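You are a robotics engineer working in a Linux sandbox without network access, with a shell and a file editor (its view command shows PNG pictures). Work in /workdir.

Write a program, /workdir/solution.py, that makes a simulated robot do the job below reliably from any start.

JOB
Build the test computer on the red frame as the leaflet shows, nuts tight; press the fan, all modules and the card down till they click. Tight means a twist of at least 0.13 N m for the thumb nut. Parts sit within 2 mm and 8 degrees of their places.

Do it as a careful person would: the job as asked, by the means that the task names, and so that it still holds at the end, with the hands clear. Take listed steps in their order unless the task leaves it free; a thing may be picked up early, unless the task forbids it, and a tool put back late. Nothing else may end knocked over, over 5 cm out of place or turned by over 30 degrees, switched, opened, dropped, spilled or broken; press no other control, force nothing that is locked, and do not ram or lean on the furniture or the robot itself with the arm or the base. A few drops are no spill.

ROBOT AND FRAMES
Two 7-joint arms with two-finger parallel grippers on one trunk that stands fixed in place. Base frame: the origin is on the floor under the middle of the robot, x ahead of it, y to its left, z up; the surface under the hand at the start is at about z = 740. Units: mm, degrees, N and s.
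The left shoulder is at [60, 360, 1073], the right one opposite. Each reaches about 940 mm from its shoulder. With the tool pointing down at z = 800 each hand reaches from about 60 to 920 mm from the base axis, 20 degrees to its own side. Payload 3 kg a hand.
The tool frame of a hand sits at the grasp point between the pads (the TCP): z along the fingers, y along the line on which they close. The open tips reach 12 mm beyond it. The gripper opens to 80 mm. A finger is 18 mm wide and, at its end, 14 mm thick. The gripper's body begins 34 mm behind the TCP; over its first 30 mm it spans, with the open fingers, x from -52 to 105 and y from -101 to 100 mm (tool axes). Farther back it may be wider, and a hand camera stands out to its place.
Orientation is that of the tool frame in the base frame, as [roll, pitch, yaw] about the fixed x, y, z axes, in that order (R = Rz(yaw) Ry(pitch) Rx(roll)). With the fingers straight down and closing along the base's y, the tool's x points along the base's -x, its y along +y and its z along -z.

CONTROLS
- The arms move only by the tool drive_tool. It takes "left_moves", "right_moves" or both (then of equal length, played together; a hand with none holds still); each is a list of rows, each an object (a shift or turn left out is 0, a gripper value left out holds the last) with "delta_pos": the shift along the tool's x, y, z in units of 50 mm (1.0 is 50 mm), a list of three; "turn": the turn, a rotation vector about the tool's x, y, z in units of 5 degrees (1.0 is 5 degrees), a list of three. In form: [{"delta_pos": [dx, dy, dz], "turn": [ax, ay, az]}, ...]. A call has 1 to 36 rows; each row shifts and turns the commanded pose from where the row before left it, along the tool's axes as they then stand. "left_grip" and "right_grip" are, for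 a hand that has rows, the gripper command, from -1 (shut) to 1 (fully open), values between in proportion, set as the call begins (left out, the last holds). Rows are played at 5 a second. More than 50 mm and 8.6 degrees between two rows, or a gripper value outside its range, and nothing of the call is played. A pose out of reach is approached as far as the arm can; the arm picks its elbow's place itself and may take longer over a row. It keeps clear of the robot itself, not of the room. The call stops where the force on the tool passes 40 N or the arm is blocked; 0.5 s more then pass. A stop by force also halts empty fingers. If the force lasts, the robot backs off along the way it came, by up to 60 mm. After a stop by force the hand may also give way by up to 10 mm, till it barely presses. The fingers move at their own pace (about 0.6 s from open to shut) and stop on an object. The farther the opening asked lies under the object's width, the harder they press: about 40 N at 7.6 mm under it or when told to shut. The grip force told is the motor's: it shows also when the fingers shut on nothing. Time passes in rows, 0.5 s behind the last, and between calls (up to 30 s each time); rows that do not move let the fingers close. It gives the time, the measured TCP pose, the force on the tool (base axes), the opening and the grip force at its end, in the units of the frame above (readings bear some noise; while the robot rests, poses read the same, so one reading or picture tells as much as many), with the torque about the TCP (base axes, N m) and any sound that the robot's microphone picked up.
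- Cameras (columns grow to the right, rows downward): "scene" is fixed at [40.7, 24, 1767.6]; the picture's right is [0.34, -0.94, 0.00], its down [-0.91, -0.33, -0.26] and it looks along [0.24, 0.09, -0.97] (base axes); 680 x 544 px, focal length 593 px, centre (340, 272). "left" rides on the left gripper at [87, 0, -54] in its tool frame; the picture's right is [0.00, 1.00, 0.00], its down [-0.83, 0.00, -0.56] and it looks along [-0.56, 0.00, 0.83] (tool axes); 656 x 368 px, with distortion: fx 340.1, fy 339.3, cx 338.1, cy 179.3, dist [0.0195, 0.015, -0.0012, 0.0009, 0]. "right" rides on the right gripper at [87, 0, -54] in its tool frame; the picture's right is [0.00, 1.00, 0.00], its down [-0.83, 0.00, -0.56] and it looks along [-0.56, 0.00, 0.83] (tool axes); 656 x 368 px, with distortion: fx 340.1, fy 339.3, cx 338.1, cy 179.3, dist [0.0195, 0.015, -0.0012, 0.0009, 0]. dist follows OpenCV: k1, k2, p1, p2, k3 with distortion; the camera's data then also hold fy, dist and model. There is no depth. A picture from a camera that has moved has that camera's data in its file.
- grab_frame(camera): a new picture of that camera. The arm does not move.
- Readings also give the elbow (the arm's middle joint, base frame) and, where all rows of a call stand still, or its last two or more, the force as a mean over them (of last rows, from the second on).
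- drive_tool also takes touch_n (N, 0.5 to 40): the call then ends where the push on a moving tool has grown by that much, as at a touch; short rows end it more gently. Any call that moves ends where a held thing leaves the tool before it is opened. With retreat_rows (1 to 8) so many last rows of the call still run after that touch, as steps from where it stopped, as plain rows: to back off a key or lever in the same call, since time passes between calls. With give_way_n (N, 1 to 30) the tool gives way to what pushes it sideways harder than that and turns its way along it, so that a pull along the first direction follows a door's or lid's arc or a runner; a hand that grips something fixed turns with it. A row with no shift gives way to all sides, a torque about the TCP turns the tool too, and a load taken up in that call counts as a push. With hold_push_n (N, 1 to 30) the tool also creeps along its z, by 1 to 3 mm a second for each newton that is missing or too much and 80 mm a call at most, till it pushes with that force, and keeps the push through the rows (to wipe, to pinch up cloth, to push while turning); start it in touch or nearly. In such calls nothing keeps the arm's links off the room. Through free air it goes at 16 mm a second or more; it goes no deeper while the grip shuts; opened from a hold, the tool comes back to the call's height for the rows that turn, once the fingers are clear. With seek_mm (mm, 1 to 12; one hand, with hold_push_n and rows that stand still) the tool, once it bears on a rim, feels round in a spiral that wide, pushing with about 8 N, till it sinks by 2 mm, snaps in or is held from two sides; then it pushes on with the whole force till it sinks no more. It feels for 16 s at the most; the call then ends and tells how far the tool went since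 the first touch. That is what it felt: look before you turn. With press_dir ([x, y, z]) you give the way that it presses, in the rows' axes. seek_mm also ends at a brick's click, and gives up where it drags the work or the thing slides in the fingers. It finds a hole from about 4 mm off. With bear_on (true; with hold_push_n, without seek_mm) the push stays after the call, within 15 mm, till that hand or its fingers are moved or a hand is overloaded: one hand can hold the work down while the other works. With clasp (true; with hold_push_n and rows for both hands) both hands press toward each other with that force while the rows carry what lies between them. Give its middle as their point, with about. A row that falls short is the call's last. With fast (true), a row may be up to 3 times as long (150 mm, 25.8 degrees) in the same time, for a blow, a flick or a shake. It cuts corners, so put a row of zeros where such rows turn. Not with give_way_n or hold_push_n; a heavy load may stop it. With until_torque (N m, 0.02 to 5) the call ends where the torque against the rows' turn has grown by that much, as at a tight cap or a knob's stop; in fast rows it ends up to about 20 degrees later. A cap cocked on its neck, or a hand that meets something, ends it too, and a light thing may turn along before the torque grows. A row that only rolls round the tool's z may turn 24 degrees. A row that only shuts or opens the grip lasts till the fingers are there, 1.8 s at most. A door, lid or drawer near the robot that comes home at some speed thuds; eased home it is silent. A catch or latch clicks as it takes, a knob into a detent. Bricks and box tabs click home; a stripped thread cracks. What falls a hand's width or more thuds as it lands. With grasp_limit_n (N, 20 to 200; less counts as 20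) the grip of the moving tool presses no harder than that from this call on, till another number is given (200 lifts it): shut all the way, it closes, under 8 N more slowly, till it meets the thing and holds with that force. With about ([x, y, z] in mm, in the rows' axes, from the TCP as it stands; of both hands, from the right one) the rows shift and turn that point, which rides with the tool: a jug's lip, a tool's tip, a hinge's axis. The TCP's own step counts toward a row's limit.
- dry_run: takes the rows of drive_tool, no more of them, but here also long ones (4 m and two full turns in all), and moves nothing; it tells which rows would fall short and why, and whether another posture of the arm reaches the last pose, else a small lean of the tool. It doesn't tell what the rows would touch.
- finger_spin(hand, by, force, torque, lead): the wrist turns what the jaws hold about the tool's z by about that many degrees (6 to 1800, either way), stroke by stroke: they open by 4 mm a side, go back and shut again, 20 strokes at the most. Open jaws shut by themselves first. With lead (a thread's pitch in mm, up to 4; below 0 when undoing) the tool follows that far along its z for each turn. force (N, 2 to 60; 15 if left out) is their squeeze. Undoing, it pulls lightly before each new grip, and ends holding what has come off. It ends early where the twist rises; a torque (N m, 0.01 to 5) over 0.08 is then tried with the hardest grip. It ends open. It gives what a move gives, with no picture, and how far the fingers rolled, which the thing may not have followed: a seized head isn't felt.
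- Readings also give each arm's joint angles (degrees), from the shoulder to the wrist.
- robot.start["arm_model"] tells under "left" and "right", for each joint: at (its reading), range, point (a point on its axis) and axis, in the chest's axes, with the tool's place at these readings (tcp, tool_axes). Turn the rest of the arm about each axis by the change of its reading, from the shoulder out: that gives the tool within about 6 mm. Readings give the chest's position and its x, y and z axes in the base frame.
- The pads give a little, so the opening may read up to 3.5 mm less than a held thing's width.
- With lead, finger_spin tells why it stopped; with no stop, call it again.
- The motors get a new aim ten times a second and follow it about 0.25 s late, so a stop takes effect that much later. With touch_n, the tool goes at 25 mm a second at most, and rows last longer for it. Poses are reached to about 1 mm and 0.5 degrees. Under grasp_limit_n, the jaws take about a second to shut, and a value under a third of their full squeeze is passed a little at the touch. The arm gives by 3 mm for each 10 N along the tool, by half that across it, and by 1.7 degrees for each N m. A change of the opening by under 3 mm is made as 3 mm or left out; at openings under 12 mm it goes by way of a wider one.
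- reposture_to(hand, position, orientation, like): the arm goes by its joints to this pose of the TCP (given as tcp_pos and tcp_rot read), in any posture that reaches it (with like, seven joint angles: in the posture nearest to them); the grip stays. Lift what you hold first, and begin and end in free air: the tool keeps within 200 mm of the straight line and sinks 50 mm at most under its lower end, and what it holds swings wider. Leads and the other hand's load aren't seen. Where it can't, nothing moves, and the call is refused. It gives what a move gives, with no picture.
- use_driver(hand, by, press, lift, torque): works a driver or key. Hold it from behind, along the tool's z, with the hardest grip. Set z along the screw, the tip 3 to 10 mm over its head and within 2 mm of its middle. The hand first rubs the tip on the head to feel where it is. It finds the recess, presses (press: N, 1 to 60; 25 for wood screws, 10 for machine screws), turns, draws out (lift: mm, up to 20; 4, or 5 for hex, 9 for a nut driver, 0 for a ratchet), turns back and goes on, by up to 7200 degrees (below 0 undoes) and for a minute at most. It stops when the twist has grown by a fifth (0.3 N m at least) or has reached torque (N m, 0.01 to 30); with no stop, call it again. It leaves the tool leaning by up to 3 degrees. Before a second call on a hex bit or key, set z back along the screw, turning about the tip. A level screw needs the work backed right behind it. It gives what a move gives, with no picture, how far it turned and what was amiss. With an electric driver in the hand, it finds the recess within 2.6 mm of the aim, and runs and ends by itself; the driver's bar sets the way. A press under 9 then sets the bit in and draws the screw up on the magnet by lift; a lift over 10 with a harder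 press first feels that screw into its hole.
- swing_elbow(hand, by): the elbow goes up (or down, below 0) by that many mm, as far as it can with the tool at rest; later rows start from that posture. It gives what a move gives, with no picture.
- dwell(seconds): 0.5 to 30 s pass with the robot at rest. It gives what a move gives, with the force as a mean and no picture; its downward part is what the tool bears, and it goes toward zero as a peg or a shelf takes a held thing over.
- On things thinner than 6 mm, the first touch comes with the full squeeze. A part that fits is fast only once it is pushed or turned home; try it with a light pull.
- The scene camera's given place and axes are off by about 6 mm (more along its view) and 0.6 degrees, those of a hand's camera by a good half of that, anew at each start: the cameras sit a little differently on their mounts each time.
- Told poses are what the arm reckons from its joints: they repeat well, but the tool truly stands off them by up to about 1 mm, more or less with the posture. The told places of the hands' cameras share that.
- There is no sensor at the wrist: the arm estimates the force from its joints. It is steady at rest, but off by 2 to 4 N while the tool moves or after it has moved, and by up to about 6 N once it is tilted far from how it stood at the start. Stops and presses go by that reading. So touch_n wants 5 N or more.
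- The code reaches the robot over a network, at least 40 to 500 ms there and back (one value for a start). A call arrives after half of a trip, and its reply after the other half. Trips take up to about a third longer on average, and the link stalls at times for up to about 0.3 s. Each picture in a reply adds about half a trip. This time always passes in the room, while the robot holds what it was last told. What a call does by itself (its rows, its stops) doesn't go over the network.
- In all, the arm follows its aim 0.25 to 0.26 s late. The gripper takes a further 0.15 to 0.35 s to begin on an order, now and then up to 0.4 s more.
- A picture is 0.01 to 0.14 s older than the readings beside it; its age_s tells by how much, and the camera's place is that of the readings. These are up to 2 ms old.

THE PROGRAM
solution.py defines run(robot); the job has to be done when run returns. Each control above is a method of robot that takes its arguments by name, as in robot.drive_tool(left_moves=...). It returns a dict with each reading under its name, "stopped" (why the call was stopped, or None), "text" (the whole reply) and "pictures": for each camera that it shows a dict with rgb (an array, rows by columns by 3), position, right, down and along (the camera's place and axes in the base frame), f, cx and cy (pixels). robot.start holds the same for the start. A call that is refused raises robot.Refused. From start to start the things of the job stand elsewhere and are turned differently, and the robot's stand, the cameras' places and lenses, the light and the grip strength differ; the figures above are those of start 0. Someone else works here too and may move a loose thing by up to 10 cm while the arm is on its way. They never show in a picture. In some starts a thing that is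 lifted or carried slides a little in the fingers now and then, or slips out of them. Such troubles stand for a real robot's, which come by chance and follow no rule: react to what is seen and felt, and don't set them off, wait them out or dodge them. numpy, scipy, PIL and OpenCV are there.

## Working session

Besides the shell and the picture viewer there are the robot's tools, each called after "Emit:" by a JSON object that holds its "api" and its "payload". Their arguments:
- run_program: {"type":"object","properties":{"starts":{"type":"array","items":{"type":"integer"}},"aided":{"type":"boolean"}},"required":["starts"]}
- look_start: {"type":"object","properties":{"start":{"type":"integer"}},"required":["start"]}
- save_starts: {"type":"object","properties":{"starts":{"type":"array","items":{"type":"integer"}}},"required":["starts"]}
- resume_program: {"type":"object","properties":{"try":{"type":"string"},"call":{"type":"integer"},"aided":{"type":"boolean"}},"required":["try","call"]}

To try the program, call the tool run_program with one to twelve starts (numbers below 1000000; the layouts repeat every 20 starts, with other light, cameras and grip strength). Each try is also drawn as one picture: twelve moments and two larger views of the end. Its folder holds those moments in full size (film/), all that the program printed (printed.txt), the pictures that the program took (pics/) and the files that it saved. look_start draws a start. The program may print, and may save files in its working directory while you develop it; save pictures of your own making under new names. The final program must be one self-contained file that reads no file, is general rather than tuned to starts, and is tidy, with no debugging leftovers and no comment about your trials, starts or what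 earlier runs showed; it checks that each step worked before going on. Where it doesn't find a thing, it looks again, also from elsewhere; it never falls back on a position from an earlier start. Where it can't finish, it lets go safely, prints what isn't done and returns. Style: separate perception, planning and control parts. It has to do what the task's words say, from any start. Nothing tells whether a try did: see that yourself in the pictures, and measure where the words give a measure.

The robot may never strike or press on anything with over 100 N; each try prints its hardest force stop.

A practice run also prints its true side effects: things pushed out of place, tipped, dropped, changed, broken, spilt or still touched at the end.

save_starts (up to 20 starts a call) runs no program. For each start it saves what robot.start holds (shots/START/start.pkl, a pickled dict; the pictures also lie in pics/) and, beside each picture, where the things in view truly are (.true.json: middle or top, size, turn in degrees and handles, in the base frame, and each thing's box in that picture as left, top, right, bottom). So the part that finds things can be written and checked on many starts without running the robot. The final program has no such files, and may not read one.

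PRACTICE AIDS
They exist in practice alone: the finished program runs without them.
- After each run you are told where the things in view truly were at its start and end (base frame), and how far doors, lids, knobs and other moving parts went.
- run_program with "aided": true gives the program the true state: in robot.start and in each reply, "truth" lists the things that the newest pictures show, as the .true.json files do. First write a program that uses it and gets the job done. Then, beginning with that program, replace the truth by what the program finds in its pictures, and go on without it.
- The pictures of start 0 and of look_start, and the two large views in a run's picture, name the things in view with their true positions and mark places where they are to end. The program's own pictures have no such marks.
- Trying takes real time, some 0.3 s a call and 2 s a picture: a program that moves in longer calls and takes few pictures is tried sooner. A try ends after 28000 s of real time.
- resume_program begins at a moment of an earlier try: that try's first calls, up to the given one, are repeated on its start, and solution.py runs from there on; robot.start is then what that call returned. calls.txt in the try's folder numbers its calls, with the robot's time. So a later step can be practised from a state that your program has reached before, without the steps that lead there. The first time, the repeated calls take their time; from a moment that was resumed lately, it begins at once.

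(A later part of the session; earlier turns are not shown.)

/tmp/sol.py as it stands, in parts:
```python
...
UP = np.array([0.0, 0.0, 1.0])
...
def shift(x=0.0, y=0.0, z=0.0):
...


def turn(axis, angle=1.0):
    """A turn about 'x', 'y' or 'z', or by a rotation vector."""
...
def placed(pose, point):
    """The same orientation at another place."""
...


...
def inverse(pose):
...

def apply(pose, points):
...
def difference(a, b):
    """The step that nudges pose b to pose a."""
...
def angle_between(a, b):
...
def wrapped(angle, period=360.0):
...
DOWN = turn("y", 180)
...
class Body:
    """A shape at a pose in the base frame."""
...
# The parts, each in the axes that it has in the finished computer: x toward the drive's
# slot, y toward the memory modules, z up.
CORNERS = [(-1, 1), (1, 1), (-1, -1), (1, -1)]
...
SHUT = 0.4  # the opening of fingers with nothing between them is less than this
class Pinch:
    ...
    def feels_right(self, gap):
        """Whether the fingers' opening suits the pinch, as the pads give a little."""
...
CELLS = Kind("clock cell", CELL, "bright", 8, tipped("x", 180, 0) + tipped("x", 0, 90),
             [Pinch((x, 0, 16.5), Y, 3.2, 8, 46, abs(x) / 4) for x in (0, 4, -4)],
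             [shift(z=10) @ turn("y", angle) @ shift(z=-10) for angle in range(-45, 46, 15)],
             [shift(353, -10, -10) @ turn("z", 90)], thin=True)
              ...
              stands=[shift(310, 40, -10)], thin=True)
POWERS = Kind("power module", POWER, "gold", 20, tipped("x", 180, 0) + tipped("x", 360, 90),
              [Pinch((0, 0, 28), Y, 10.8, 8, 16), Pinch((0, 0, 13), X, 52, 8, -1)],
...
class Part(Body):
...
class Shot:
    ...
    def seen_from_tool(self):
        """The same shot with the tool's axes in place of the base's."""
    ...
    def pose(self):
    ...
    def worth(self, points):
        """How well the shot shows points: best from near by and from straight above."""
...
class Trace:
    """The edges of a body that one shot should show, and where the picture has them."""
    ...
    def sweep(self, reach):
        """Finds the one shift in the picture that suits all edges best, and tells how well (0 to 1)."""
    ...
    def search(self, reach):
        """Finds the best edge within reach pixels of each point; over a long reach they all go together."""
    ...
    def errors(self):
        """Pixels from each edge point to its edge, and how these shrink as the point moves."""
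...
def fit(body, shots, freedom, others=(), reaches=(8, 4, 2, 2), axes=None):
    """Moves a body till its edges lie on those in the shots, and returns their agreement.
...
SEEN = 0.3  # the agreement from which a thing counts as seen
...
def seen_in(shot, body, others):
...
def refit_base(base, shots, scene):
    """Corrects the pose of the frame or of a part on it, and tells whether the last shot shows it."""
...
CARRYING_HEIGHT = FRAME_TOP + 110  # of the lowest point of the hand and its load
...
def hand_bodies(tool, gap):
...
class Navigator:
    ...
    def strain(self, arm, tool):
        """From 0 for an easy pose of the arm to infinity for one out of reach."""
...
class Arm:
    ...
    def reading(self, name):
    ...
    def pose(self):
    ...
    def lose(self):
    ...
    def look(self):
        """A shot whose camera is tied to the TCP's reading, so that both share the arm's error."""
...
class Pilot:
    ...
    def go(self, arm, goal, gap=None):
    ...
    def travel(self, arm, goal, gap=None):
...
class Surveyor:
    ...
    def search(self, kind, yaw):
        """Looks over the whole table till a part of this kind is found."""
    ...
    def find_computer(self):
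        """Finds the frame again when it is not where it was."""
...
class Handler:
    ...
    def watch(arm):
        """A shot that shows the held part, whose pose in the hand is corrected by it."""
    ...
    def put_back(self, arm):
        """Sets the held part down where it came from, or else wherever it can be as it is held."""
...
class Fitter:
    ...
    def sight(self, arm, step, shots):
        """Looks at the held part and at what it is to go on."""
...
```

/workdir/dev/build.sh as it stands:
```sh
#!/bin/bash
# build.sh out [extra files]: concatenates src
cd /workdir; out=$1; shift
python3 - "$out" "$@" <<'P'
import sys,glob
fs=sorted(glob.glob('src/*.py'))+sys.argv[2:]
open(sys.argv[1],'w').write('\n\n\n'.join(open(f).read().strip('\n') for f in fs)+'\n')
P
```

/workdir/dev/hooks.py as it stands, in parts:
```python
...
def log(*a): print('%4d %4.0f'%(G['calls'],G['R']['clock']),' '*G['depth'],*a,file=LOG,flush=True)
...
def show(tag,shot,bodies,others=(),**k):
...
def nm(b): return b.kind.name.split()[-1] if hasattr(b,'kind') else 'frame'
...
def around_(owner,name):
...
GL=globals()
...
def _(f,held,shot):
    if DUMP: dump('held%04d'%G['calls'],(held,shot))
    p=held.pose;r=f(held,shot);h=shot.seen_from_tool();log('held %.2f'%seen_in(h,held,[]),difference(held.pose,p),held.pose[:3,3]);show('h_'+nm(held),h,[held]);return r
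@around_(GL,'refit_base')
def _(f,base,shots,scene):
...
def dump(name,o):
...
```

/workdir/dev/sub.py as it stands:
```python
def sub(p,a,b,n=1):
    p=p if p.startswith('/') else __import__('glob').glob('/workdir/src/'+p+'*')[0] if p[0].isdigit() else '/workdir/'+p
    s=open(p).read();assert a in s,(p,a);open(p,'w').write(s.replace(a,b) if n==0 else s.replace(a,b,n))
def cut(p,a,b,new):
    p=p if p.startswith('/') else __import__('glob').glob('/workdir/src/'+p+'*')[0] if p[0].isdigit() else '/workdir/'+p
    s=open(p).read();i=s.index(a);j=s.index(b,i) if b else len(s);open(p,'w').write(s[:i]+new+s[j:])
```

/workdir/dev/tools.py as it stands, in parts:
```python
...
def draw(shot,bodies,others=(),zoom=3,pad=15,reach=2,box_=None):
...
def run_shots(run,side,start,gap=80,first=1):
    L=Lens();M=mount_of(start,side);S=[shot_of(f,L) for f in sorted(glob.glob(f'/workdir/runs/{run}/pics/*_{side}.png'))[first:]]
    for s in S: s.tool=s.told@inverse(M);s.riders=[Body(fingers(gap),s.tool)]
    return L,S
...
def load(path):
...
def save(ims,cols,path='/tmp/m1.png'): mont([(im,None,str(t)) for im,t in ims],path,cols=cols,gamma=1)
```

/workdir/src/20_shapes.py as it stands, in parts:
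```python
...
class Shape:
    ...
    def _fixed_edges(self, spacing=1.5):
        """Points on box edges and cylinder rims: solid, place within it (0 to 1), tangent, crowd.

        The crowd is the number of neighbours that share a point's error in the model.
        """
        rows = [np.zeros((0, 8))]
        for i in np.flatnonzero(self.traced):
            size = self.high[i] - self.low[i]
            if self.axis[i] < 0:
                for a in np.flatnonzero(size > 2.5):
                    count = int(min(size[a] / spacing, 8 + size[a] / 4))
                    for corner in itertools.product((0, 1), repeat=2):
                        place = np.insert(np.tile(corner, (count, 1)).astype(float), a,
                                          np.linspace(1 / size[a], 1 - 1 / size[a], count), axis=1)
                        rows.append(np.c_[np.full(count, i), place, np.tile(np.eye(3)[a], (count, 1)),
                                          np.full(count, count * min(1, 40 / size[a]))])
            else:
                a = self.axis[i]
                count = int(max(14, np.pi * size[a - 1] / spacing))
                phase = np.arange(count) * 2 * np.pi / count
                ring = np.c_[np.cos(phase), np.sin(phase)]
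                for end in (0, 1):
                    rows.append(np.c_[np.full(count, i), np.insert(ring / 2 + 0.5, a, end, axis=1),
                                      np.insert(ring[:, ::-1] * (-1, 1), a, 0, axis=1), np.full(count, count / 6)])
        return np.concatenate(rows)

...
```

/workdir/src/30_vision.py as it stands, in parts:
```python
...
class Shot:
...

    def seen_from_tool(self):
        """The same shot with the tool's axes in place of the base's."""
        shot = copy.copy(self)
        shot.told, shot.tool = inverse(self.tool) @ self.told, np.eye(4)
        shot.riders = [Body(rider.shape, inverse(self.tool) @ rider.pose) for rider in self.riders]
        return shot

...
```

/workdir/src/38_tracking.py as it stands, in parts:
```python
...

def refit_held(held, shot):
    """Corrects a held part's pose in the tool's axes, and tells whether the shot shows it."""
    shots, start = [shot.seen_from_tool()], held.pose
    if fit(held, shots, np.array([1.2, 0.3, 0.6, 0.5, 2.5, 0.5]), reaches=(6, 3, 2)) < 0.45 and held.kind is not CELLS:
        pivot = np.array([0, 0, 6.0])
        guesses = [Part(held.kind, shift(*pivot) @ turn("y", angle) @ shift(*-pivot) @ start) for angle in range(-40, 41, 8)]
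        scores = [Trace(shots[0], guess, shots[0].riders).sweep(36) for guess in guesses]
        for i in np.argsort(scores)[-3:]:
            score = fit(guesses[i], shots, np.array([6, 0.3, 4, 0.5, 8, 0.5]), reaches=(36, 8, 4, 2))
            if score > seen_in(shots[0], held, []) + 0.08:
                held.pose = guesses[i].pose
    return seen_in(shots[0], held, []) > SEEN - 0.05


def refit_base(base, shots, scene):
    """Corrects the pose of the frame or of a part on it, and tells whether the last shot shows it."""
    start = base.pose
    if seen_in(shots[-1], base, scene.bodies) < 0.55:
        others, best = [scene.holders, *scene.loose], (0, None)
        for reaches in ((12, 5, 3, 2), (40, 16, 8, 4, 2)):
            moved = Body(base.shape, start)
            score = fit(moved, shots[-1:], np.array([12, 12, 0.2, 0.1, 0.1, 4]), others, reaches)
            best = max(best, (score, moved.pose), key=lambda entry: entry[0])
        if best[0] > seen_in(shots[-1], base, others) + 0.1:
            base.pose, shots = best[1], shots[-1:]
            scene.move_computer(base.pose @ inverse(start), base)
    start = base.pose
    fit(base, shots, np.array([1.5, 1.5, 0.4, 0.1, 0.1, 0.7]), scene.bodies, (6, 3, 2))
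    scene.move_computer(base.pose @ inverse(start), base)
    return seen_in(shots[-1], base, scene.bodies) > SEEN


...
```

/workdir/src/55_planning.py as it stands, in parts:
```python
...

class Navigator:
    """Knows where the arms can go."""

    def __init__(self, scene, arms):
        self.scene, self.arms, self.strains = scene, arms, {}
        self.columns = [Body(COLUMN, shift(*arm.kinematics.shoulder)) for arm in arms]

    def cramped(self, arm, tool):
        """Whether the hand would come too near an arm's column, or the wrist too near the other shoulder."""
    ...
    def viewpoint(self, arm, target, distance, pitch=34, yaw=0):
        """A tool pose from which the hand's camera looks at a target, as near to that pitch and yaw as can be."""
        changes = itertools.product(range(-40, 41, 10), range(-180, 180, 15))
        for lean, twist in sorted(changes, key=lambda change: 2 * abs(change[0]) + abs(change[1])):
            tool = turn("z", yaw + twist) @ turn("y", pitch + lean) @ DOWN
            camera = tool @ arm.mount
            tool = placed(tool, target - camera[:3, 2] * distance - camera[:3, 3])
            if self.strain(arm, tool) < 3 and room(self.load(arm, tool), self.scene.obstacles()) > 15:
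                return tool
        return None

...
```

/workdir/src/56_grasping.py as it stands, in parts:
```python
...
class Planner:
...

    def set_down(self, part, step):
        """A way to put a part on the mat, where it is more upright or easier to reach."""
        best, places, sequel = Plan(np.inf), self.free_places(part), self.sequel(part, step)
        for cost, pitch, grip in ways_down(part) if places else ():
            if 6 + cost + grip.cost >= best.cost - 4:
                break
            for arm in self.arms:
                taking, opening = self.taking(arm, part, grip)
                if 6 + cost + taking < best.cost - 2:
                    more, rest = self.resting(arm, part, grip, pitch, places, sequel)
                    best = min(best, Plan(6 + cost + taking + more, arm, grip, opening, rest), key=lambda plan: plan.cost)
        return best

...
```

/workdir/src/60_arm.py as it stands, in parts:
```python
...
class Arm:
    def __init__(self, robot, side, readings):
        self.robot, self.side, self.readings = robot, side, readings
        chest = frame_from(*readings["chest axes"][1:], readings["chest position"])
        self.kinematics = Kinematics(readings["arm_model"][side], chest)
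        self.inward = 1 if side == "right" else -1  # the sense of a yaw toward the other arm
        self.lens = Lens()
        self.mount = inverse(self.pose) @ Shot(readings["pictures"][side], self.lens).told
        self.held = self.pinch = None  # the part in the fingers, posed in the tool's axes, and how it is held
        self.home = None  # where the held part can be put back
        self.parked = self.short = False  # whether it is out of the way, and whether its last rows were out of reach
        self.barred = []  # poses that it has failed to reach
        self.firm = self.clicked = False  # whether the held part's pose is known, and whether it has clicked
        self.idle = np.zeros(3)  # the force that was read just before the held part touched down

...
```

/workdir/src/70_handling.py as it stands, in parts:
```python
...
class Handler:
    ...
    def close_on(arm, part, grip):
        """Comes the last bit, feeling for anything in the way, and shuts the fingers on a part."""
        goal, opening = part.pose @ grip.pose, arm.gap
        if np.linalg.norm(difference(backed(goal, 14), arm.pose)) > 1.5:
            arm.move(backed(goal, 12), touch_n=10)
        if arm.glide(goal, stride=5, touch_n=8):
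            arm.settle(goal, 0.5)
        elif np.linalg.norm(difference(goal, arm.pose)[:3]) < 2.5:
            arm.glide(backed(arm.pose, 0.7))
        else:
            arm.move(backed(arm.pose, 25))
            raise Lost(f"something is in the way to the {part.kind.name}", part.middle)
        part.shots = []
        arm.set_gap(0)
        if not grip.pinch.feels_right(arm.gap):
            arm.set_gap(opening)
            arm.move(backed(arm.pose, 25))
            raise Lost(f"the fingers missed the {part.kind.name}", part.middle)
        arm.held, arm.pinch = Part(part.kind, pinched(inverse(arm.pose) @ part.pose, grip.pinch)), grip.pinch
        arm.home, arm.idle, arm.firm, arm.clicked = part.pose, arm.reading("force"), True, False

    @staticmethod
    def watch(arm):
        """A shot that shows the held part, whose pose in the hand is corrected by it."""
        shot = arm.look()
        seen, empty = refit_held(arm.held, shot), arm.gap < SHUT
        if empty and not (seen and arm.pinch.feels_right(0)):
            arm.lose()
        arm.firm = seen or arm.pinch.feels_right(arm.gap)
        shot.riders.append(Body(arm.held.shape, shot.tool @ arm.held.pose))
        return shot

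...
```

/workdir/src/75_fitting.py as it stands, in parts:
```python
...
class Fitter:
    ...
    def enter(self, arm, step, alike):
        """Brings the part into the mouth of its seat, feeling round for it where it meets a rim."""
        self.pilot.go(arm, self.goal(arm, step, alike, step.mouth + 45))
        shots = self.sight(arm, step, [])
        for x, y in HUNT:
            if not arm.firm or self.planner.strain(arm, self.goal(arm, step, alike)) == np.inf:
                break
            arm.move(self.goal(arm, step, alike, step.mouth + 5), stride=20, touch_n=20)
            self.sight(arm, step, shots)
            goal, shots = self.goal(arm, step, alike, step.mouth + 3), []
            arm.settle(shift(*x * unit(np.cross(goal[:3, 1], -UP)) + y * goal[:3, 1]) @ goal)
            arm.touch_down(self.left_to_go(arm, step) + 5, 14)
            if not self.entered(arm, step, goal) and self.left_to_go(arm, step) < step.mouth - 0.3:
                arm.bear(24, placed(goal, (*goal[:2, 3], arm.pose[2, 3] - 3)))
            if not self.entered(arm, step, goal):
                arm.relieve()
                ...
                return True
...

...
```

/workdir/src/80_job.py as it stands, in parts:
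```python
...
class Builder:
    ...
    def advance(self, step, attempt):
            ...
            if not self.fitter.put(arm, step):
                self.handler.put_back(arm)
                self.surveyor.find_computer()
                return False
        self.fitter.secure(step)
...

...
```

```bash
cd /workdir && cat > /tmp/a.py <<'EOF'
from tools import *
R=pickle.load(open('/tmp/heldstats.pkl','rb'));ims=[];seen=set()
for r in R:
    if r[1] in('card','drive','power module','memory module') and r[0]>'027':
        held,shot=load('/workdir/runs/'+r[0]);h=shot.seen_from_tool()
        a=Part(held.kind,held.pose);s=fit(a,[h],np.array([1.2, 0.3, 0.6, 0.5, 2.5, 0.5]), reaches=(6, 3, 2))
        t=Trace(h,a,h.riders);t.search(2);c=np.abs(t.normal[:,1])>0.8;e=t.errors()[0]
        f=(t.weight*np.exp(-e**2))
        print(r[0][:-3].replace('_start',' ').replace('/held',' '),r[1][:5],'%.2f cross %d %.1f/%.1f'%(s,c.sum(),f[c].sum(),t.worth[c].sum()),'moved %.1f'%np.linalg.norm(a.cloud-held.cloud,axis=1).max(),difference(a.pose,held.pose)[[0,2,4]].round(1))
        key=r[1],r[0][:12]
        if (key not in seen and len([k for k in seen if k[0]==r[1]])<2) or r[0][-7:-3] in('0500','0558','0630'):
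            seen.add(key);ims.append((draw(h,[a],zoom=1.3,box_=(240,0,440,368)),r[0][:-3].replace('_start',' ').replace('/held',' ')))
save(ims,6)
EOF
dev/py /tmp/a.py
```

```text
027 49 0442 memor 0.67 cross 5 2.9/3.1 moved 0.5 [-0.1 -0.1  0.3]
027 49 0444 memor 0.72 cross 5 2.9/3.1 moved 0.1 [ 0. -0. -0.]
027 49 0459 memor 0.01 cross 5 0.1/3.1 moved 0.4 [-0.1 -0.   0.2]
028 49 0442 memor 0.69 cross 5 2.9/3.1 moved 0.4 [ 0.2 -0.   0.3]
028 49 0444 memor 0.72 cross 5 3.0/3.1 moved 0.2 [ 0.1 -0.   0.1]
028 49 0473 memor 0.43 cross 5 1.2/3.1 moved 0.1 [-0.1 -0.   0. ]
028 49 0489 memor 0.67 cross 5 2.6/3.1 moved 0.4 [ 0.3 -0.   0.3]
028 49 0491 memor 0.63 cross 5 2.3/3.1 moved 1.5 [ 0.1 -0.1  1.1]
028 49 0493 memor 0.70 cross 5 2.8/3.1 moved 0.4 [ 0.2 -0.   0.3]
028 49 0495 memor 0.61 cross 5 2.9/3.1 moved 0.1 [ 0.  -0.   0.1]
028 49 0497 memor 0.68 cross 5 2.0/3.1 moved 1.1 [0.4 0.  0.9]
028 49 0499 memor 0.71 cross 5 2.9/3.1 moved 0.9 [ 0.3  0.  -0.5]
028 49 0501 memor 0.74 cross 5 2.9/3.1 moved 0.1 [ 0. -0.  0.]
028 49 0503 memor 0.63 cross 5 2.4/3.1 moved 1.3 [ 0.1 -0.   1. ]
028 49 0505 memor 0.72 cross 5 3.0/3.1 moved 0.2 [ 0.1 -0.   0.1]
028 49 0507 memor 0.68 cross 5 2.3/3.1 moved 0.1 [-0. -0.  0.]
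028 49 0509 memor 0.69 cross 5 2.5/3.1 moved 0.8 [0.3 0.  0.6]
028 49 0511 memor 0.70 cross 5 2.8/3.1 moved 0.2 [ 0.2  0.  -0. ]
028 49 0513 memor 0.67 cross 5 2.2/3.1 moved 0.2 [-0.1 -0.  -0.1]
028 49 0515 memor 0.66 cross 5 2.4/3.1 moved 0.8 [0.3 0.  0.6]
028 49 0517 memor 0.69 cross 5 2.0/3.1 moved 0.4 [ 0.2 -0.  -0.2]
028 49 0519 memor 0.62 cross 5 2.9/3.1 moved 0.1 [-0.   0.  -0.1]
028 49 0521 memor 0.67 cross 5 2.0/3.1 moved 0.6 [ 0.2 -0.   0.5]
028 49 0523 memor 0.67 cross 5 2.9/3.1 moved 0.3 [ 0.2 -0.   0.2]
028 49 0525 memor 0.66 cross 5 1.8/3.1 moved 0.9 [-0.2 -0.1  0.6]
028 49 0530 memor 0.55 cross 5 2.5/3.1 moved 1.8 [ 0.1 -0.1  1.3]
031 122 0258 memor 0.56 cross 5 1.6/3.1 moved 0.2 [ 0. -0.  0.]
031 122 0260 memor 0.55 cross 5 2.8/3.1 moved 0.1 [-0.  -0.1 -0. ]
031 122 0296 memor 0.51 cross 5 1.9/3.1 moved 0.4 [-0.3 -0.1  0.1]
031 122 0298 memor 0.61 cross 5 2.8/3.1 moved 0.2 [-0.1 -0.1 -0.1]
031 122 0326 drive 0.72 cross 8 3.1/5.4 moved 0.3 [-0.3 -0.  -0.1]
031 122 0328 drive 0.55 cross 8 1.5/5.4 moved 0.2 [ 0.1 -0.   0.1]
031 122 0370 card 0.48 cross 76 25.8/47.1 moved 0.7 [ 0.1 -0.3  0.2]
031 122 0385 card 0.55 cross 161 66.0/125.2 moved 0.5 [-0.  -0.1  0.2]
031 122 0400 card 0.57 cross 24 9.5/18.8 moved 0.3 [0.  0.  0.2]
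031 122 0402 card 0.61 cross 24 16.3/18.8 moved 0.2 [0.2 0.  0.2]
031 122 0447 power 0.52 cross 52 14.6/27.3 moved 0.3 [0.2 0.1 0.4]
031 122 0449 power 0.48 cross 52 14.2/27.3 moved 0.3 [0.2 0.1 0.5]
031 126 0274 memor 0.53 cross 5 2.8/3.1 moved 0.3 [-0.1 -0.   0. ]
031 126 0276 memor 0.55 cross 5 2.8/3.1 moved 0.2 [-0.  -0.1 -0. ]
031 126 0360 memor 0.59 cross 5 2.8/3.1 moved 0.4 [-0.2 -0.1  0.2]
031 126 0362 memor 0.55 cross 5 2.8/3.1 moved 0.3 [-0.1 -0.1 -0.1]
031 126 0454 drive 0.68 cross 8 3.8/5.4 moved 0.6 [-0.5 -0.  -0.2]
031 126 0456 drive 0.51 cross 8 1.4/5.4 moved 0.1 [-0.  -0.  -0.1]
031 126 0481 card 0.58 cross 161 68.5/125.3 moved 0.9 [-0.1 -0.5  0.4]
031 126 0499 card 0.62 cross 26 9.9/20.2 moved 0.5 [-0.4 -0.1 -0.4]
031 126 0501 card 0.70 cross 26 15.8/20.2 moved 0.1 [-0. -0. -0.]
031 126 0538 power 0.63 cross 52 12.9/27.3 moved 0.6 [0.5 0.  0.6]
031 126 0540 power 0.59 cross 52 13.3/27.3 moved 0.3 [0.2 0.1 0.4]
031 133 0274 memor 0.63 cross 5 2.9/3.1 moved 0.2 [-0.1 -0.1 -0. ]
031 133 0276 memor 0.60 cross 5 2.7/3.1 moved 0.1 [ 0.  -0.1 -0. ]
031 133 0353 memor 0.61 cross 5 2.9/3.1 moved 0.1 [-0.1 -0.1 -0. ]
031 133 0355 memor 0.54 cross 5 2.8/3.1 moved 0.2 [ 0.  -0.1 -0. ]
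031 133 0454 drive 0.71 cross 8 4.6/5.4 moved 0.9 [-0.7 -0.1 -0.4]
031 133 0456 drive 0.56 cross 8 2.5/5.4 moved 0.1 [-0. -0. -0.]
031 133 0485 card 0.57 cross 2 0.0/1.4 moved 0.2 [ 0.   0.  -0.2]
031 133 0487 card 0.50 cross 2 0.0/1.4 moved 0.4 [ 0.1  0.  -0.2]
031 133 0500 card 0.37 cross 2 0.1/1.4 moved 1.0 [ 0.2  0.  -0.7]
031 133 0501 card 0.44 cross 2 0.3/1.4 moved 0.1 [ 0. -0. -0.]
031 133 0510 card 0.55 cross 2 0.0/0.8 moved 0.6 [ 0.2  0.  -0.3]
031 133 0558 card 0.21 cross 1 0.0/0.3 moved 0.4 [ 0. -0.  0.]
031 133 0559 card 0.54 cross 2 0.0/1.4 moved 0.4 [-0.1 -0.   0.3]
031 133 0567 card 0.57 cross 2 0.0/1.4 moved 0.3 [ 0.1  0.  -0.2]
031 133 0568 card 0.58 cross 2 0.0/1.4 moved 0.2 [ 0.1  0.  -0.2]
031 133 0576 card 0.56 cross 2 0.0/1.4 moved 0.1 [ 0.   0.  -0.1]
031 133 0577 card 0.55 cross 2 0.0/1.4 moved 0.1 [ 0.   0.  -0.1]
031 133 0585 card 0.55 cross 2 0.0/1.4 moved 0.1 [ 0.   0.  -0.1]
031 133 0586 card 0.55 cross 2 0.0/1.4 moved 0.1 [ 0.  0. -0.]
031 133 0594 card 0.56 cross 2 0.0/1.4 moved 0.1 [ 0.  0. -0.]
031 133 0595 card 0.55 cross 2 0.0/1.4 moved 0.1 [ 0.  0. -0.]
031 133 0603 card 0.56 cross 2 0.0/1.4 moved 0.1 [ 0.  0. -0.]
031 133 0604 card 0.56 cross 2 0.0/1.4 moved 0.1 [ 0.  0. -0.]
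031 133 0612 card 0.56 cross 2 0.0/1.4 moved 0.1 [ 0.   0.  -0.1]
031 133 0613 card 0.56 cross 2 0.0/1.4 moved 0.1 [ 0.   0.  -0.1]
031 133 0621 card 0.49 cross 2 0.0/1.4 moved 0.1 [ 0.   0.  -0.1]
031 133 0622 card 0.51 cross 2 0.0/1.4 moved 0.1 [ 0.   0.  -0.1]
031 133 0630 card 0.41 cross 2 0.0/1.4 moved 0.0 [-0. -0.  0.]
031 133 0631 card 0.54 cross 2 0.0/1.4 moved 0.2 [-0.   0.   0.1]
032 127 0655 memor 0.42 cross 5 1.8/3.1 moved 0.2 [0.2 0.  0.1]
032 127 0657 memor 0.61 cross 4 0.9/2.1 moved 0.1 [ 0. -0.  0.]
032 127 0992 memor 0.44 cross 5 1.8/3.1 moved 0.3 [ 0.2  0.  -0. ]
032 127 0994 memor 0.39 cross 5 1.2/3.1 moved 0.4 [0.1 0.  0.3]
032 127 0996 memor 0.41 cross 5 1.3/3.1 moved 0.2 [0.1 0.  0.2]
032 127 0998 memor 0.43 cross 5 1.8/3.1 moved 1.0 [0.2 0.  0.8]
032 127 1000 memor 0.45 cross 5 2.2/3.1 moved 0.6 [ 0.2 -0.   0.4]
032 127 1002 memor 0.41 cross 5 1.3/3.1 moved 0.6 [0.1 0.  0.4]
032 127 1004 memor 0.40 cross 5 0.9/3.1 moved 0.8 [ 0.3 -0.   0.6]
032 127 1006 memor 0.43 cross 5 1.6/3.1 moved 0.3 [-0.   0.   0.2]
032 127 1008 memor 0.47 cross 5 1.6/3.1 moved 0.8 [0.3 0.  0.5]
032 127 1010 memor 0.44 cross 5 1.6/3.1 moved 0.3 [-0.   0.   0.2]
032 127 1012 memor 0.42 cross 5 1.6/3.1 moved 0.6 [0.2 0.  0.4]
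032 127 1017 memor 0.45 cross 5 0.7/3.1 moved 0.7 [ 0.3  0.2 -0.2]
032 129 0521 memor 0.55 cross 5 2.8/3.1 moved 0.3 [ 0.2 -0.   0. ]
032 129 0523 memor 0.68 cross 5 2.8/3.1 moved 0.2 [ 0. -0. -0.]
032 129 0583 memor 0.55 cross 5 2.8/3.1 moved 0.2 [0.1 0.  0. ]
032 129 0585 memor 0.59 cross 5 2.9/3.1 moved 0.2 [ 0.  -0.  -0.1]
032 129 0633 drive 0.76 cross 8 4.5/5.4 moved 0.5 [ 0.  -0.1 -0.3]
032 129 0635 drive 0.64 cross 8 1.9/5.4 moved 1.5 [1.3 0.1 0.7]
032 129 0657 card 0.62 cross 179 94.6/144.6 moved 0.4 [-0.3 -0.   0.1]
032 129 0673 card 0.74 cross 26 17.0/19.6 moved 0.7 [-0.3  0.1  0.3]
032 129 0675 card 0.69 cross 26 16.5/19.6 moved 0.2 [-0.2  0.  -0.1]
032 129 0699 power 0.60 cross 58 19.4/33.3 moved 0.4 [ 0.4 -0.1  0.1]
032 129 0701 power 0.56 cross 57 17.9/33.0 moved 0.2 [ 0.  -0.2 -0.1]
```

View /tmp/m1.png

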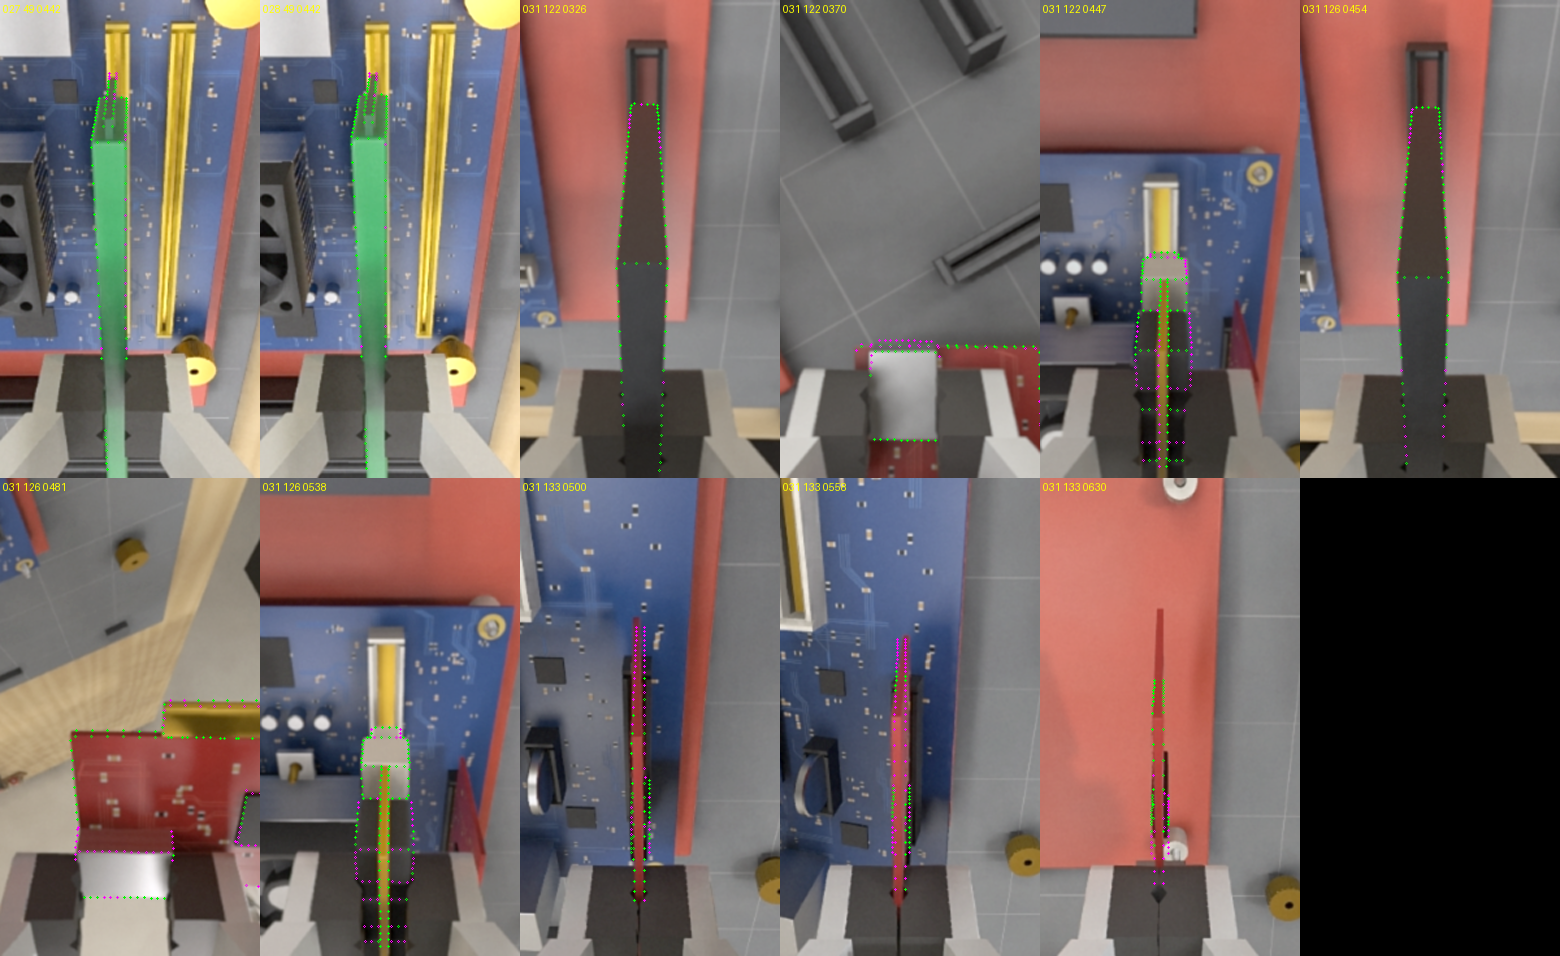

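```bash
cd /workdir && cat src/27_hand.py src/65_survey.py; sed -n '/^class Scene/,/^class TopView/p' src/35_finding.py; grep "=== step" runs/032_start129/log.txt | tr '\n' ' '
```

```text
# The hand, in the tool's axes.
WIDEST = 80.0
TIPS = 12.0  # how far the fingertips reach beyond the TCP


def on_finger(side, gap, pieces):
    return [solid for x, across, *rest in pieces
            for solid in box(x, sorted(side * (gap / 2 + y) for y in across), *rest)]


@functools.lru_cache(64)
def fingers(gap):
    slices = [(9, 14, (3, TIPS)), (9.5, 14.5, (-4, 3)), (10, 18, (-10, -4)), (10.5, 22, (-18, -10)), (10.5, 26, (-34, -18))]
    return Shape(*[on_finger(side, gap, [(x, (0, y), z, "black", False) for x, y, z in slices]) for side in (-1, 1)])


@functools.lru_cache(64)
def finger_cloud(gap):
    return fingers(gap).surface(3.5)


# The gripper's body, the camera on its bracket, and the wrist.
PALM = Shape(*[box(x, y, z, "white", False) for x, y, z in [
    (17, 101, (-44, -34)), (30, 101, (-100, -44)), ((-52, -30), 20, (-78, -38)), ((30, 80), 14, (-100, -60)),
    ((86, 104), 16, (-85, -44)), ((74, 114), 16, (-85, -58)), (50, 50, (-260, -100)), ((-72, 0), (-78, 0), (-165, -115))]])
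PALM_CLOUD = PALM.surface(7.0)

# The sides of the open fingertips that the hand's camera sees.
FINGER_FACES = [Shape(on_finger(side, WIDEST, [
    ((8.98, 9), (1.5, 9.2), (-4, 9.3), "black", True), ((8.98, 9), (9.2, 14.3), (-4, 9.3), "white", True),
    ((8.98, 9), (-2, 1.5), (-7, 9.3), "black", False), ((8.98, 9), (1.5, 9.2), (-7, -4), "black", False),
    ((8.98, 9), (9.2, 14.3), (-7, -4), "white", False)])) for side in (-1, 1)]
# ----------------------------------------------------------------------------
# Control, second part: looking round
# ----------------------------------------------------------------------------

class Surveyor:
    def __init__(self, pilot):
        self.pilot, self.navigator = pilot, pilot.navigator
        self.scene, self.arms = self.navigator.scene, self.navigator.arms

    def views(self, arm, *views):
        """Shots of targets, each given with a distance and perhaps a pitch and a yaw, as far as the arm can take them."""
        shots = []
        for view in views:
            tool = self.navigator.viewpoint(arm, *view)
            if tool is not None:
                self.pilot.go(arm, tool, None if arm.held or arm.gap > WIDEST - 1 else WIDEST)
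                shots.append(arm.look())
                if arm.held:
                    shots[-1].riders.append(Body(arm.held.shape, shots[-1].tool @ arm.held.pose))
        return shots

    def nearest_arm(self, point):
        return min(self.arms, key=lambda arm: np.linalg.norm(point - arm.kinematics.shoulder)
                   + 120 * arm.parked + 200 * bool(arm.held))

    def seek_frame(self, targets):
        """The frame and a shot of it from high up."""
        for target in targets:
            for shot in self.views(self.nearest_arm(target), (target, 460)):
                frame = find_frame(shot)
                if frame is not None:
                    return frame, shot
        raise Trouble("the red frame was not found")

    def mat_views(self, side, yaw=0):
        """Views that cover the left (-1) or the right (1) half of the mat and the table round it."""
        return [(apply(self.scene.mat.pose, (28 + side * x, y, -10)), 330, 34, yaw)
                for x, y in ((0, -30 - 80 * side), (270, -115), (270, 45))]

    def survey(self):
        """Finds the frame, calibrates both hand cameras on it, and finds the parts."""
        frame, high = self.seek_frame(np.array([(x, y, 740.0) for x in (520, 400, 640) for y in (30, -150, 250)]))
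        self.scene.lay_out(frame)
        shots = []
        for arm in sorted(self.arms, key=lambda arm: arm.parked):
            own = [high] if high.lens is arm.lens else []
            own += self.views(arm, (apply(frame.pose, (28, 0, 0)), 240, 10, 80 * arm.inward), *self.mat_views(arm.inward))
            balance_colours(arm.lens, own, self.scene.mat)
            if min(calibrate(arm.lens, own, frame)) < SEEN:
                raise Trouble(f"the {arm.side} camera could not be calibrated")
            shots += own
        self.scene.lay_out(frame)
        self.take_stock(shots)

    def take_stock(self, shots, wanted=None):
        if shots:
            take_stock(shots, self.scene, [arm.held for arm in self.arms if arm.held], wanted)

    def look_round(self, point):
        """Takes stock of what lies round a point, as seen from two sides."""
        point = np.r_[point[:2], FRAME_TOP]
        arm = self.nearest_arm(point)
        self.take_stock(self.views(arm, (point, 280), (point, 260, 20, 80 * arm.inward)))

    def search(self, kind, yaw):
        """Looks over the whole table till a part of this kind is found."""
        for arm in sorted(self.arms, key=lambda arm: arm.parked):
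            self.take_stock(self.views(arm, *self.mat_views(arm.inward, arm.inward * yaw)), kind)
            known = [part for part in (*self.scene.loose, *self.scene.built) if part.kind is kind and part.score > SURE]
            if len(known) == KIT[kind]:
                return

    def find_computer(self):
        """Finds the frame again when it is not where it was."""
        before = self.scene.frame.pose
        frame, _ = self.seek_frame([apply(before, (28 + x, 0, 0)) for x in (0, -80, 80)])
        self.scene.move_computer(frame.pose @ inverse(before), None)
class Scene:
    """Where everything is believed to be."""

    def __init__(self):
        self.frame = self.mat = self.holders = self.leaflet = None
        self.loose, self.built = [], []
        self.missed = []  # parts that were not there at a closer look

    def lay_out(self, frame):
        self.frame = frame
        self.mat, self.holders = Body(MAT, frame.pose), Body(HOLDERS, frame.pose)
        self.leaflet = Body(LEAFLET, frame.pose @ LEAFLET_POSE)

    @property
    def bodies(self):
        return [self.frame, self.holders, *self.built, *self.loose]

    def obstacles(self, *left_out):
        return [body for body in (self.mat, self.leaflet, *self.bodies) if body not in (None, *left_out)]

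    def move_computer(self, motion, moved):
        """Lets the frame and all that is built on it follow the one body that was seen to have moved."""
        for body in (self.frame, *self.built):
            if body is not moved:
                body.pose = motion @ body.pose

    def heights(self, points, bodies):
        """How high the bodies reach over and under the points, and their material there."""
        eye = np.r_[points[:, :2].mean(0), 1e6]
        rays = np.c_[points[:, :2], np.full(len(points), FRAME_TOP)] - eye
        depth, what = first_hit(bodies, eye, rays)
        return eye[2] + depth * rays[:, 2], what[:, 3]

    def drop(self, part):
        """How far a part would sink till it rests on the table, the mat or the computer."""
        cloud = part.middle + (part.cloud - part.middle) * (0.5, 0.5, 1)
        return float((cloud[:, 2] - self.heights(cloud, [self.mat, self.frame, *self.built])[0]).min())

    def stand_of(self, part):
        """The pose among the holders in which a part stands, if it does."""
        return next((stand for stand in part.kind.stands
                     if np.linalg.norm(difference(part.pose, self.holders.pose @ stand)) < 9), None)

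    def free_stand(self, kind):
        stands = [Part(kind, self.holders.pose @ stand) for stand in kind.stands]
        return min(stands, key=lambda stand: sum(overlap(stand, part) for part in self.loose)).pose

    @property
    def landmark(self):
        """What shows best where the computer is."""
        return next((part for part in self.built if part.kind is BOARDS), self.frame)

    def base(self, step):
        return next((part for part in self.built if part.kind is step.base), self.frame)

    def seat(self, step):
        return self.base(step).pose @ step.seat


class TopView:
  20   34  === step 0 spacer real 92   43  101  === step 1 spacer real 141   67  139  === step 2 spacer real 177   91  174  === step 3 spacer real 206  146  268  === step 4 board real 288  180  323  === step 5 thumb nut real 341  233  460  === step 6 thumb nut real 543  279  616  === step 7 thumb nut real 755  325  749  === step 8 thumb nut real 953  384 1020  === step 9 processor real 1608  408 1060  === step 10 clock cell real 1671  435 1103  === step 11 heat sink real 1711  474 1164  === step 12 fan real 1763  509 1214  === step 13 memory module real 1820  566 1293  === step 14 memory module real 1957  619 1372  === step 15 drive real 2085  644 1409  === step 16 card real 2127  688 1477  === step 17 power module real 2217 
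```

```bash
cd /workdir && cat > dev/e.py <<'EOF'
from sub import *
sub('20','''                for a in np.flatnonzero(size > 2.5):
                    count = int(min(size[a] / spacing, 8 + size[a] / 4))
                    for corner in itertools.product((0, 1), repeat=2):
                        place = np.insert(np.tile(corner, (count, 1)).astype(float), a,
                                          np.linspace(1 / size[a], 1 - 1 / size[a], count), axis=1)
''','''                for a in np.flatnonzero(size > 1.3):
                    count, end = max(int(min(size[a] / spacing, 8 + size[a] / 4)), 1), min(1 / size[a], 0.5)
                    for corner in itertools.product((0, 1), repeat=2):
                        place = np.insert(np.tile(corner, (count, 1)).astype(float), a,
                                          np.linspace(end, 1 - end, count), axis=1)
''')
sub('26','''    @property
    def slope(self):
        """How far the part is from lying on its broadest side."""
        return abs(wrapped(angle_between(self.pose[:3, np.diff(self.shape.bounds, axis=0).argmin()], UP), 180))
''','''    @property
    def face(self):
        """The normal of the part's broadest side."""
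        return self.pose[:3, np.diff(self.shape.bounds, axis=0).argmin()]

    @property
    def slope(self):
        """How far the part is from lying on its broadest side."""
        return abs(wrapped(angle_between(self.face, UP), 180))
''')
cut('30','    def seen_from_tool(self):','    @property\n    def pose','''    def seen_from(self, tool):
        """The same shot with a tool's axes in place of the base's."""
        shot = copy.copy(self)
        shot.told, shot.tool = inverse(tool) @ self.told, inverse(tool) @ self.tool
        shot.riders = [Body(rider.shape, inverse(tool) @ rider.pose) for rider in self.riders]
        return shot

''')
cut('38','def refit_held(held, shot):','def refit_base','''def edge_on(held):
    """Whether the hand's own camera sees only the edge of a held part."""
    return held.kind.thin and abs(held.face[1]) > 0.9


def seek_held(held, shot, gain):
    """Follows a part that has slid or swung in the fingers, where that suits a shot better by this gain."""
    pivot = np.array([0, 0, 6.0])
    guesses = [Part(held.kind, shift(*pivot) @ turn("y", angle) @ shift(*-pivot) @ held.pose)
               for angle in range(-40, 41, 8)]
    scores = [Trace(shot, guess, shot.riders).sweep(36) for guess in guesses]
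    for i in np.argsort(scores)[-3:]:
        score = fit(guesses[i], [shot], np.array([6, 0.3, 4, 0.5, 8, 0.5]), reaches=(36, 8, 4, 2))
        if score > seen_in(shot, held, []) + gain:
            held.pose = guesses[i].pose


def refit_held(held, shot):
    """Corrects a held part's pose by a shot, both in the tool's axes, and tells whether the shot shows it."""
    if fit(held, [shot], np.array([1.2, 0.3, 0.6, 0.5, 2.5, 0.5]), reaches=(6, 3, 2)) < 0.45 and not edge_on(held):
        seek_held(held, shot, 0.08)
    return seen_in(shot, held, []) > SEEN - 0.05


def ends_show(held, shot):
    """Whether the short edges of a part that is seen edge on lie where they should; only they tell of a slide."""
    trace = Trace(shot, held, shot.riders)
    trace.search(2)
    short = np.abs(trace.normal[:, 1]) > 0.8
    return (trace.weight * np.exp(-trace.errors()[0] ** 2))[short].sum() > 0.2 * trace.worth[short].sum()


''')
cut('70','''        shot = arm.look()
        seen, empty''','''        shot.riders.append''','''        shot, before = arm.look(), arm.held.cloud
        view = shot.seen_from(shot.tool)
        seen = refit_held(arm.held, view)
        if arm.gap < SHUT and not (seen and arm.pinch.feels_right(0)):
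            arm.lose()
        arm.firm &= seen or arm.pinch.feels_right(arm.gap)
        if edge_on(arm.held) and arm.held.kind is not CELLS:
            arm.firm &= np.abs(arm.held.cloud - before).max() < 2 and (arm.examined or ends_show(arm.held, view))
''')
sub('70','''    def set_down(self''','''    def examine(self, arm):
        """The other hand's camera looks at a part that is held edge on; tells whether that has cleared up a doubt."""
        if not edge_on(arm.held):
            return False
        other = next(other for other in self.planner.arms if other is not arm)
        before, firm = arm.held.cloud, arm.firm
        self.pilot.go(arm, placed(DOWN, (430, -50 * arm.inward, CARRYING_HEIGHT + 100)))
        self.pilot.travel(other, aimed(other, apply(arm.pose, arm.held.middle), 260, -34, 90 * other.inward))
        shot = other.look()
        shot.riders += hand_bodies(arm.pose, arm.gap)
        view = shot.seen_from(arm.pose)
        seek_held(arm.held, view, 0)
        seen = seen_in(view, arm.held, []) > SEEN - 0.05
        self.watch(arm)
        arm.firm, arm.examined = seen, np.abs(arm.held.cloud - before).max() < 2
        return seen and not (firm and arm.examined)

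    def set_down(self''')
sub('70','''        arm.home, arm.idle, arm.firm, arm.clicked = part.pose, arm.reading("force"), True, False
''','''        arm.home, arm.idle = part.pose, arm.reading("force")
        arm.firm, arm.examined, arm.clicked = True, False, False
''')
sub('60','''        self.firm = self.clicked = False  # whether the held part's pose is known, and whether it has clicked
''','''        self.firm = self.examined = False  # whether the held part's pose is known, and borne out from the side
        self.clicked = False
''')
sub('55','''class Navigator:''','''def aimed(arm, target, distance, pitch, yaw):
    """The tool pose with this pitch and yaw in which an arm's camera looks at a target."""
    tool = turn("z", yaw) @ turn("y", pitch) @ DOWN
    camera = tool @ arm.mount
    return placed(tool, target - camera[:3, 2] * distance - camera[:3, 3])


class Navigator:''')
cut('55','''            tool = turn("z", yaw + twist)''','''            if self.strain(arm, tool) < 3''','''            tool = aimed(arm, target, distance, pitch + lean, yaw + twist)
''')
sub('80','''                self.handler.put_back(arm)
                self.surveyor.find_computer()
''','''                if not self.handler.examine(arm):
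                    self.handler.put_back(arm)
                    self.surveyor.find_computer()
''')
sub('75','''            self.sight(arm, step, shots)
            goal''','''            self.sight(arm, step, shots)
            if not arm.firm:
                break
            goal''')
sub('dev/hooks.py','h=shot.seen_from_tool();','h=shot;')
sub('dev/hooks.py',"held.pose[:3,3]);show(","held.pose[:3,3],'ends %s'%ends_show(held,h) if edge_on(held) else '');show(")
sub('dev/hooks.py',"@around_(GL,'refit_base')","""@around_(GL,'seek_held')
def _(f,held,shot,gain):
    if DUMP: dump('seek%04d'%G['calls'],(held,shot))
    p=held.pose;f(held,shot,gain);log('SEEK %.2f'%seen_in(shot,held,[]),gain,difference(held.pose,p))
    if gain==0: show('x_'+nm(held),shot,[held],pad=60)
@around_(Handler,'examine')
def _(f,s,arm):
    log('EXAMINE firm',arm.firm);r=f(s,arm);log('examined',r,arm.firm,arm.examined);return r
@around_(GL,'refit_base')""")
EOF
dev/py dev/e.py; grep -n seen_from_tool -r src dev/*.py | head -3
cat > /tmp/x.py <<'EOF'
@around_(Fitter,'put')
def _(f,s,arm,step):
    if step.kind.thin and not arm.examined:
        p=arm.held.pose;s.handler.watch(arm);s.handler.examine(arm);arm.held.pose=p;arm.firm=True
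    return f(s,arm,step)
EOF
dev/mk SCREW=0 SKIP=5,6,7,8,9,11,12 EXTRA=/tmp/x.py; cat dev/mk
```

```text
dev/e.py:27:cut('30','    def seen_from_tool(self):','    @property\n    def pose','''    def seen_from(self, tool):
dev/e.py:125:sub('dev/hooks.py','h=shot.seen_from_tool();','h=shot;')
dev/x_common.py:83:        h=shot.seen_from_tool();p0=s.held.pose;g=fit(s.held,[h],np.array(free),[],(5,3,2))
#!/bin/bash
# mk [SCREW=0] [LAST=4] [SKIP=5,6] [RESUME=runs/x/stateNN.pk] [DUMP=0] [EXTRA=file]: builds solution.py with the dev hooks
cd /workdir; SCREW=1;LAST=99;SKIP=;RESUME=;DUMP=1;EXTRA=
for a in "$@"; do eval "$a"; done
[ -n "$RESUME" ] && RESUME=$(realpath $RESUME)
echo "SCREW=$SCREW;LAST=$LAST;SKIP=[$SKIP];RESUME='$RESUME';DUMP=$DUMP" > /tmp/flags.py
dev/build.sh solution.py /tmp/flags.py dev/hooks.py $EXTRA; python3 -m pyflakes solution.py 2>/dev/null | grep -i undefined; python3 -c "import ast;ast.parse(open('solution.py').read())"
```

```bash
cd /workdir && cat > /tmp/a.py <<'EOF'
from tools import *
ims=[]
for n in ('032_start127/seat0706','032_start127/seat0742','032_start127/seat0973','032_start129/seat0566','032_start129/seat0688','032_start129/seat07'):
    part,shot,scene=load(n);refit_base(scene.landmark,[shot],scene)
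    out=[];best=(0,None)
    for dx in (0,4,-4,8,-8,14,-14,20,-20):
        p=Part(part.kind,part.pose@shift(dx));s=fit(p,[shot],np.array([2,0.8,2.5,2,2,2]),[b for b in scene.bodies if b is not part],(6,4,2),axes=part.pose)
        out.append('%d:%.2f(%.1f,%.1f)'%(dx,s,*(inverse(part.pose)@p.pose)[[0,2],3]));best=max(best,(s,p),key=lambda e:e[0])
    print(n,*out)
    ims.append((draw(shot,[best[1]],[b for b in scene.bodies if b is not part],zoom=1,box_=(0,0,656,368)),n))
save(ims,3)
EOF
dev/py /tmp/a.py
```

```text
032_start127/seat0706 0:0.54(3.2,0.1) 4:0.69(6.0,1.6) -4:0.44(-3.0,1.6) 8:0.49(8.1,2.8) -8:0.41(-8.0,1.6) 14:0.35(13.0,2.4) -14:0.39(-13.8,1.3) 20:0.34(20.0,2.7) -20:0.37(-20.0,1.0)
032_start127/seat0742 0:0.46(0.1,0.4) 4:0.60(5.9,2.3) -4:0.42(-4.5,0.6) 8:0.58(7.0,-0.4) -8:0.40(-8.2,0.4) 14:0.47(14.0,0.4) -14:0.35(-14.1,0.3) 20:0.43(20.0,0.5) -20:0.32(-19.7,0.0)
032_start127/seat0973 0:0.13(-1.8,-0.3) 4:0.13(3.4,-0.5) -4:0.13(-4.6,0.3) 8:0.13(8.1,-0.2) -8:0.13(-8.2,0.1) 14:0.16(14.2,0.1) -14:0.11(-13.9,-0.1) 20:0.17(20.8,-0.3) -20:0.13(-19.3,-0.5)
032_start129/seat0566 0:0.81(0.3,0.4) 4:0.68(2.8,-1.2) -4:0.58(-2.0,1.6) 8:0.57(7.8,0.5) -8:0.49(-7.5,0.7) 14:0.50(14.0,0.6) -14:0.52(-13.7,0.7) 20:0.46(20.1,0.6) -20:0.45(-19.6,0.6)
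032_start129/seat0688 0:0.68(-0.0,0.9) 4:0.59(1.6,-0.5) -4:0.36(-4.0,-0.3) 8:0.42(6.5,0.0) -8:0.40(-8.7,-0.0) 14:0.36(12.6,0.0) -14:0.29(-14.7,-0.4) 20:0.28(19.7,0.4) -20:0.20(-19.9,-0.3)
032_start129/seat07 0:0.60(0.7,0.3) 4:0.57(2.7,-1.5) -4:0.44(-3.4,-1.3) 8:0.50(9.3,-2.4) -8:0.34(-8.1,-1.4) 14:0.46(13.6,-1.9) -14:0.38(-13.8,-0.7) 20:0.43(21.4,-1.5) -20:0.25(-19.5,-1.1)
```

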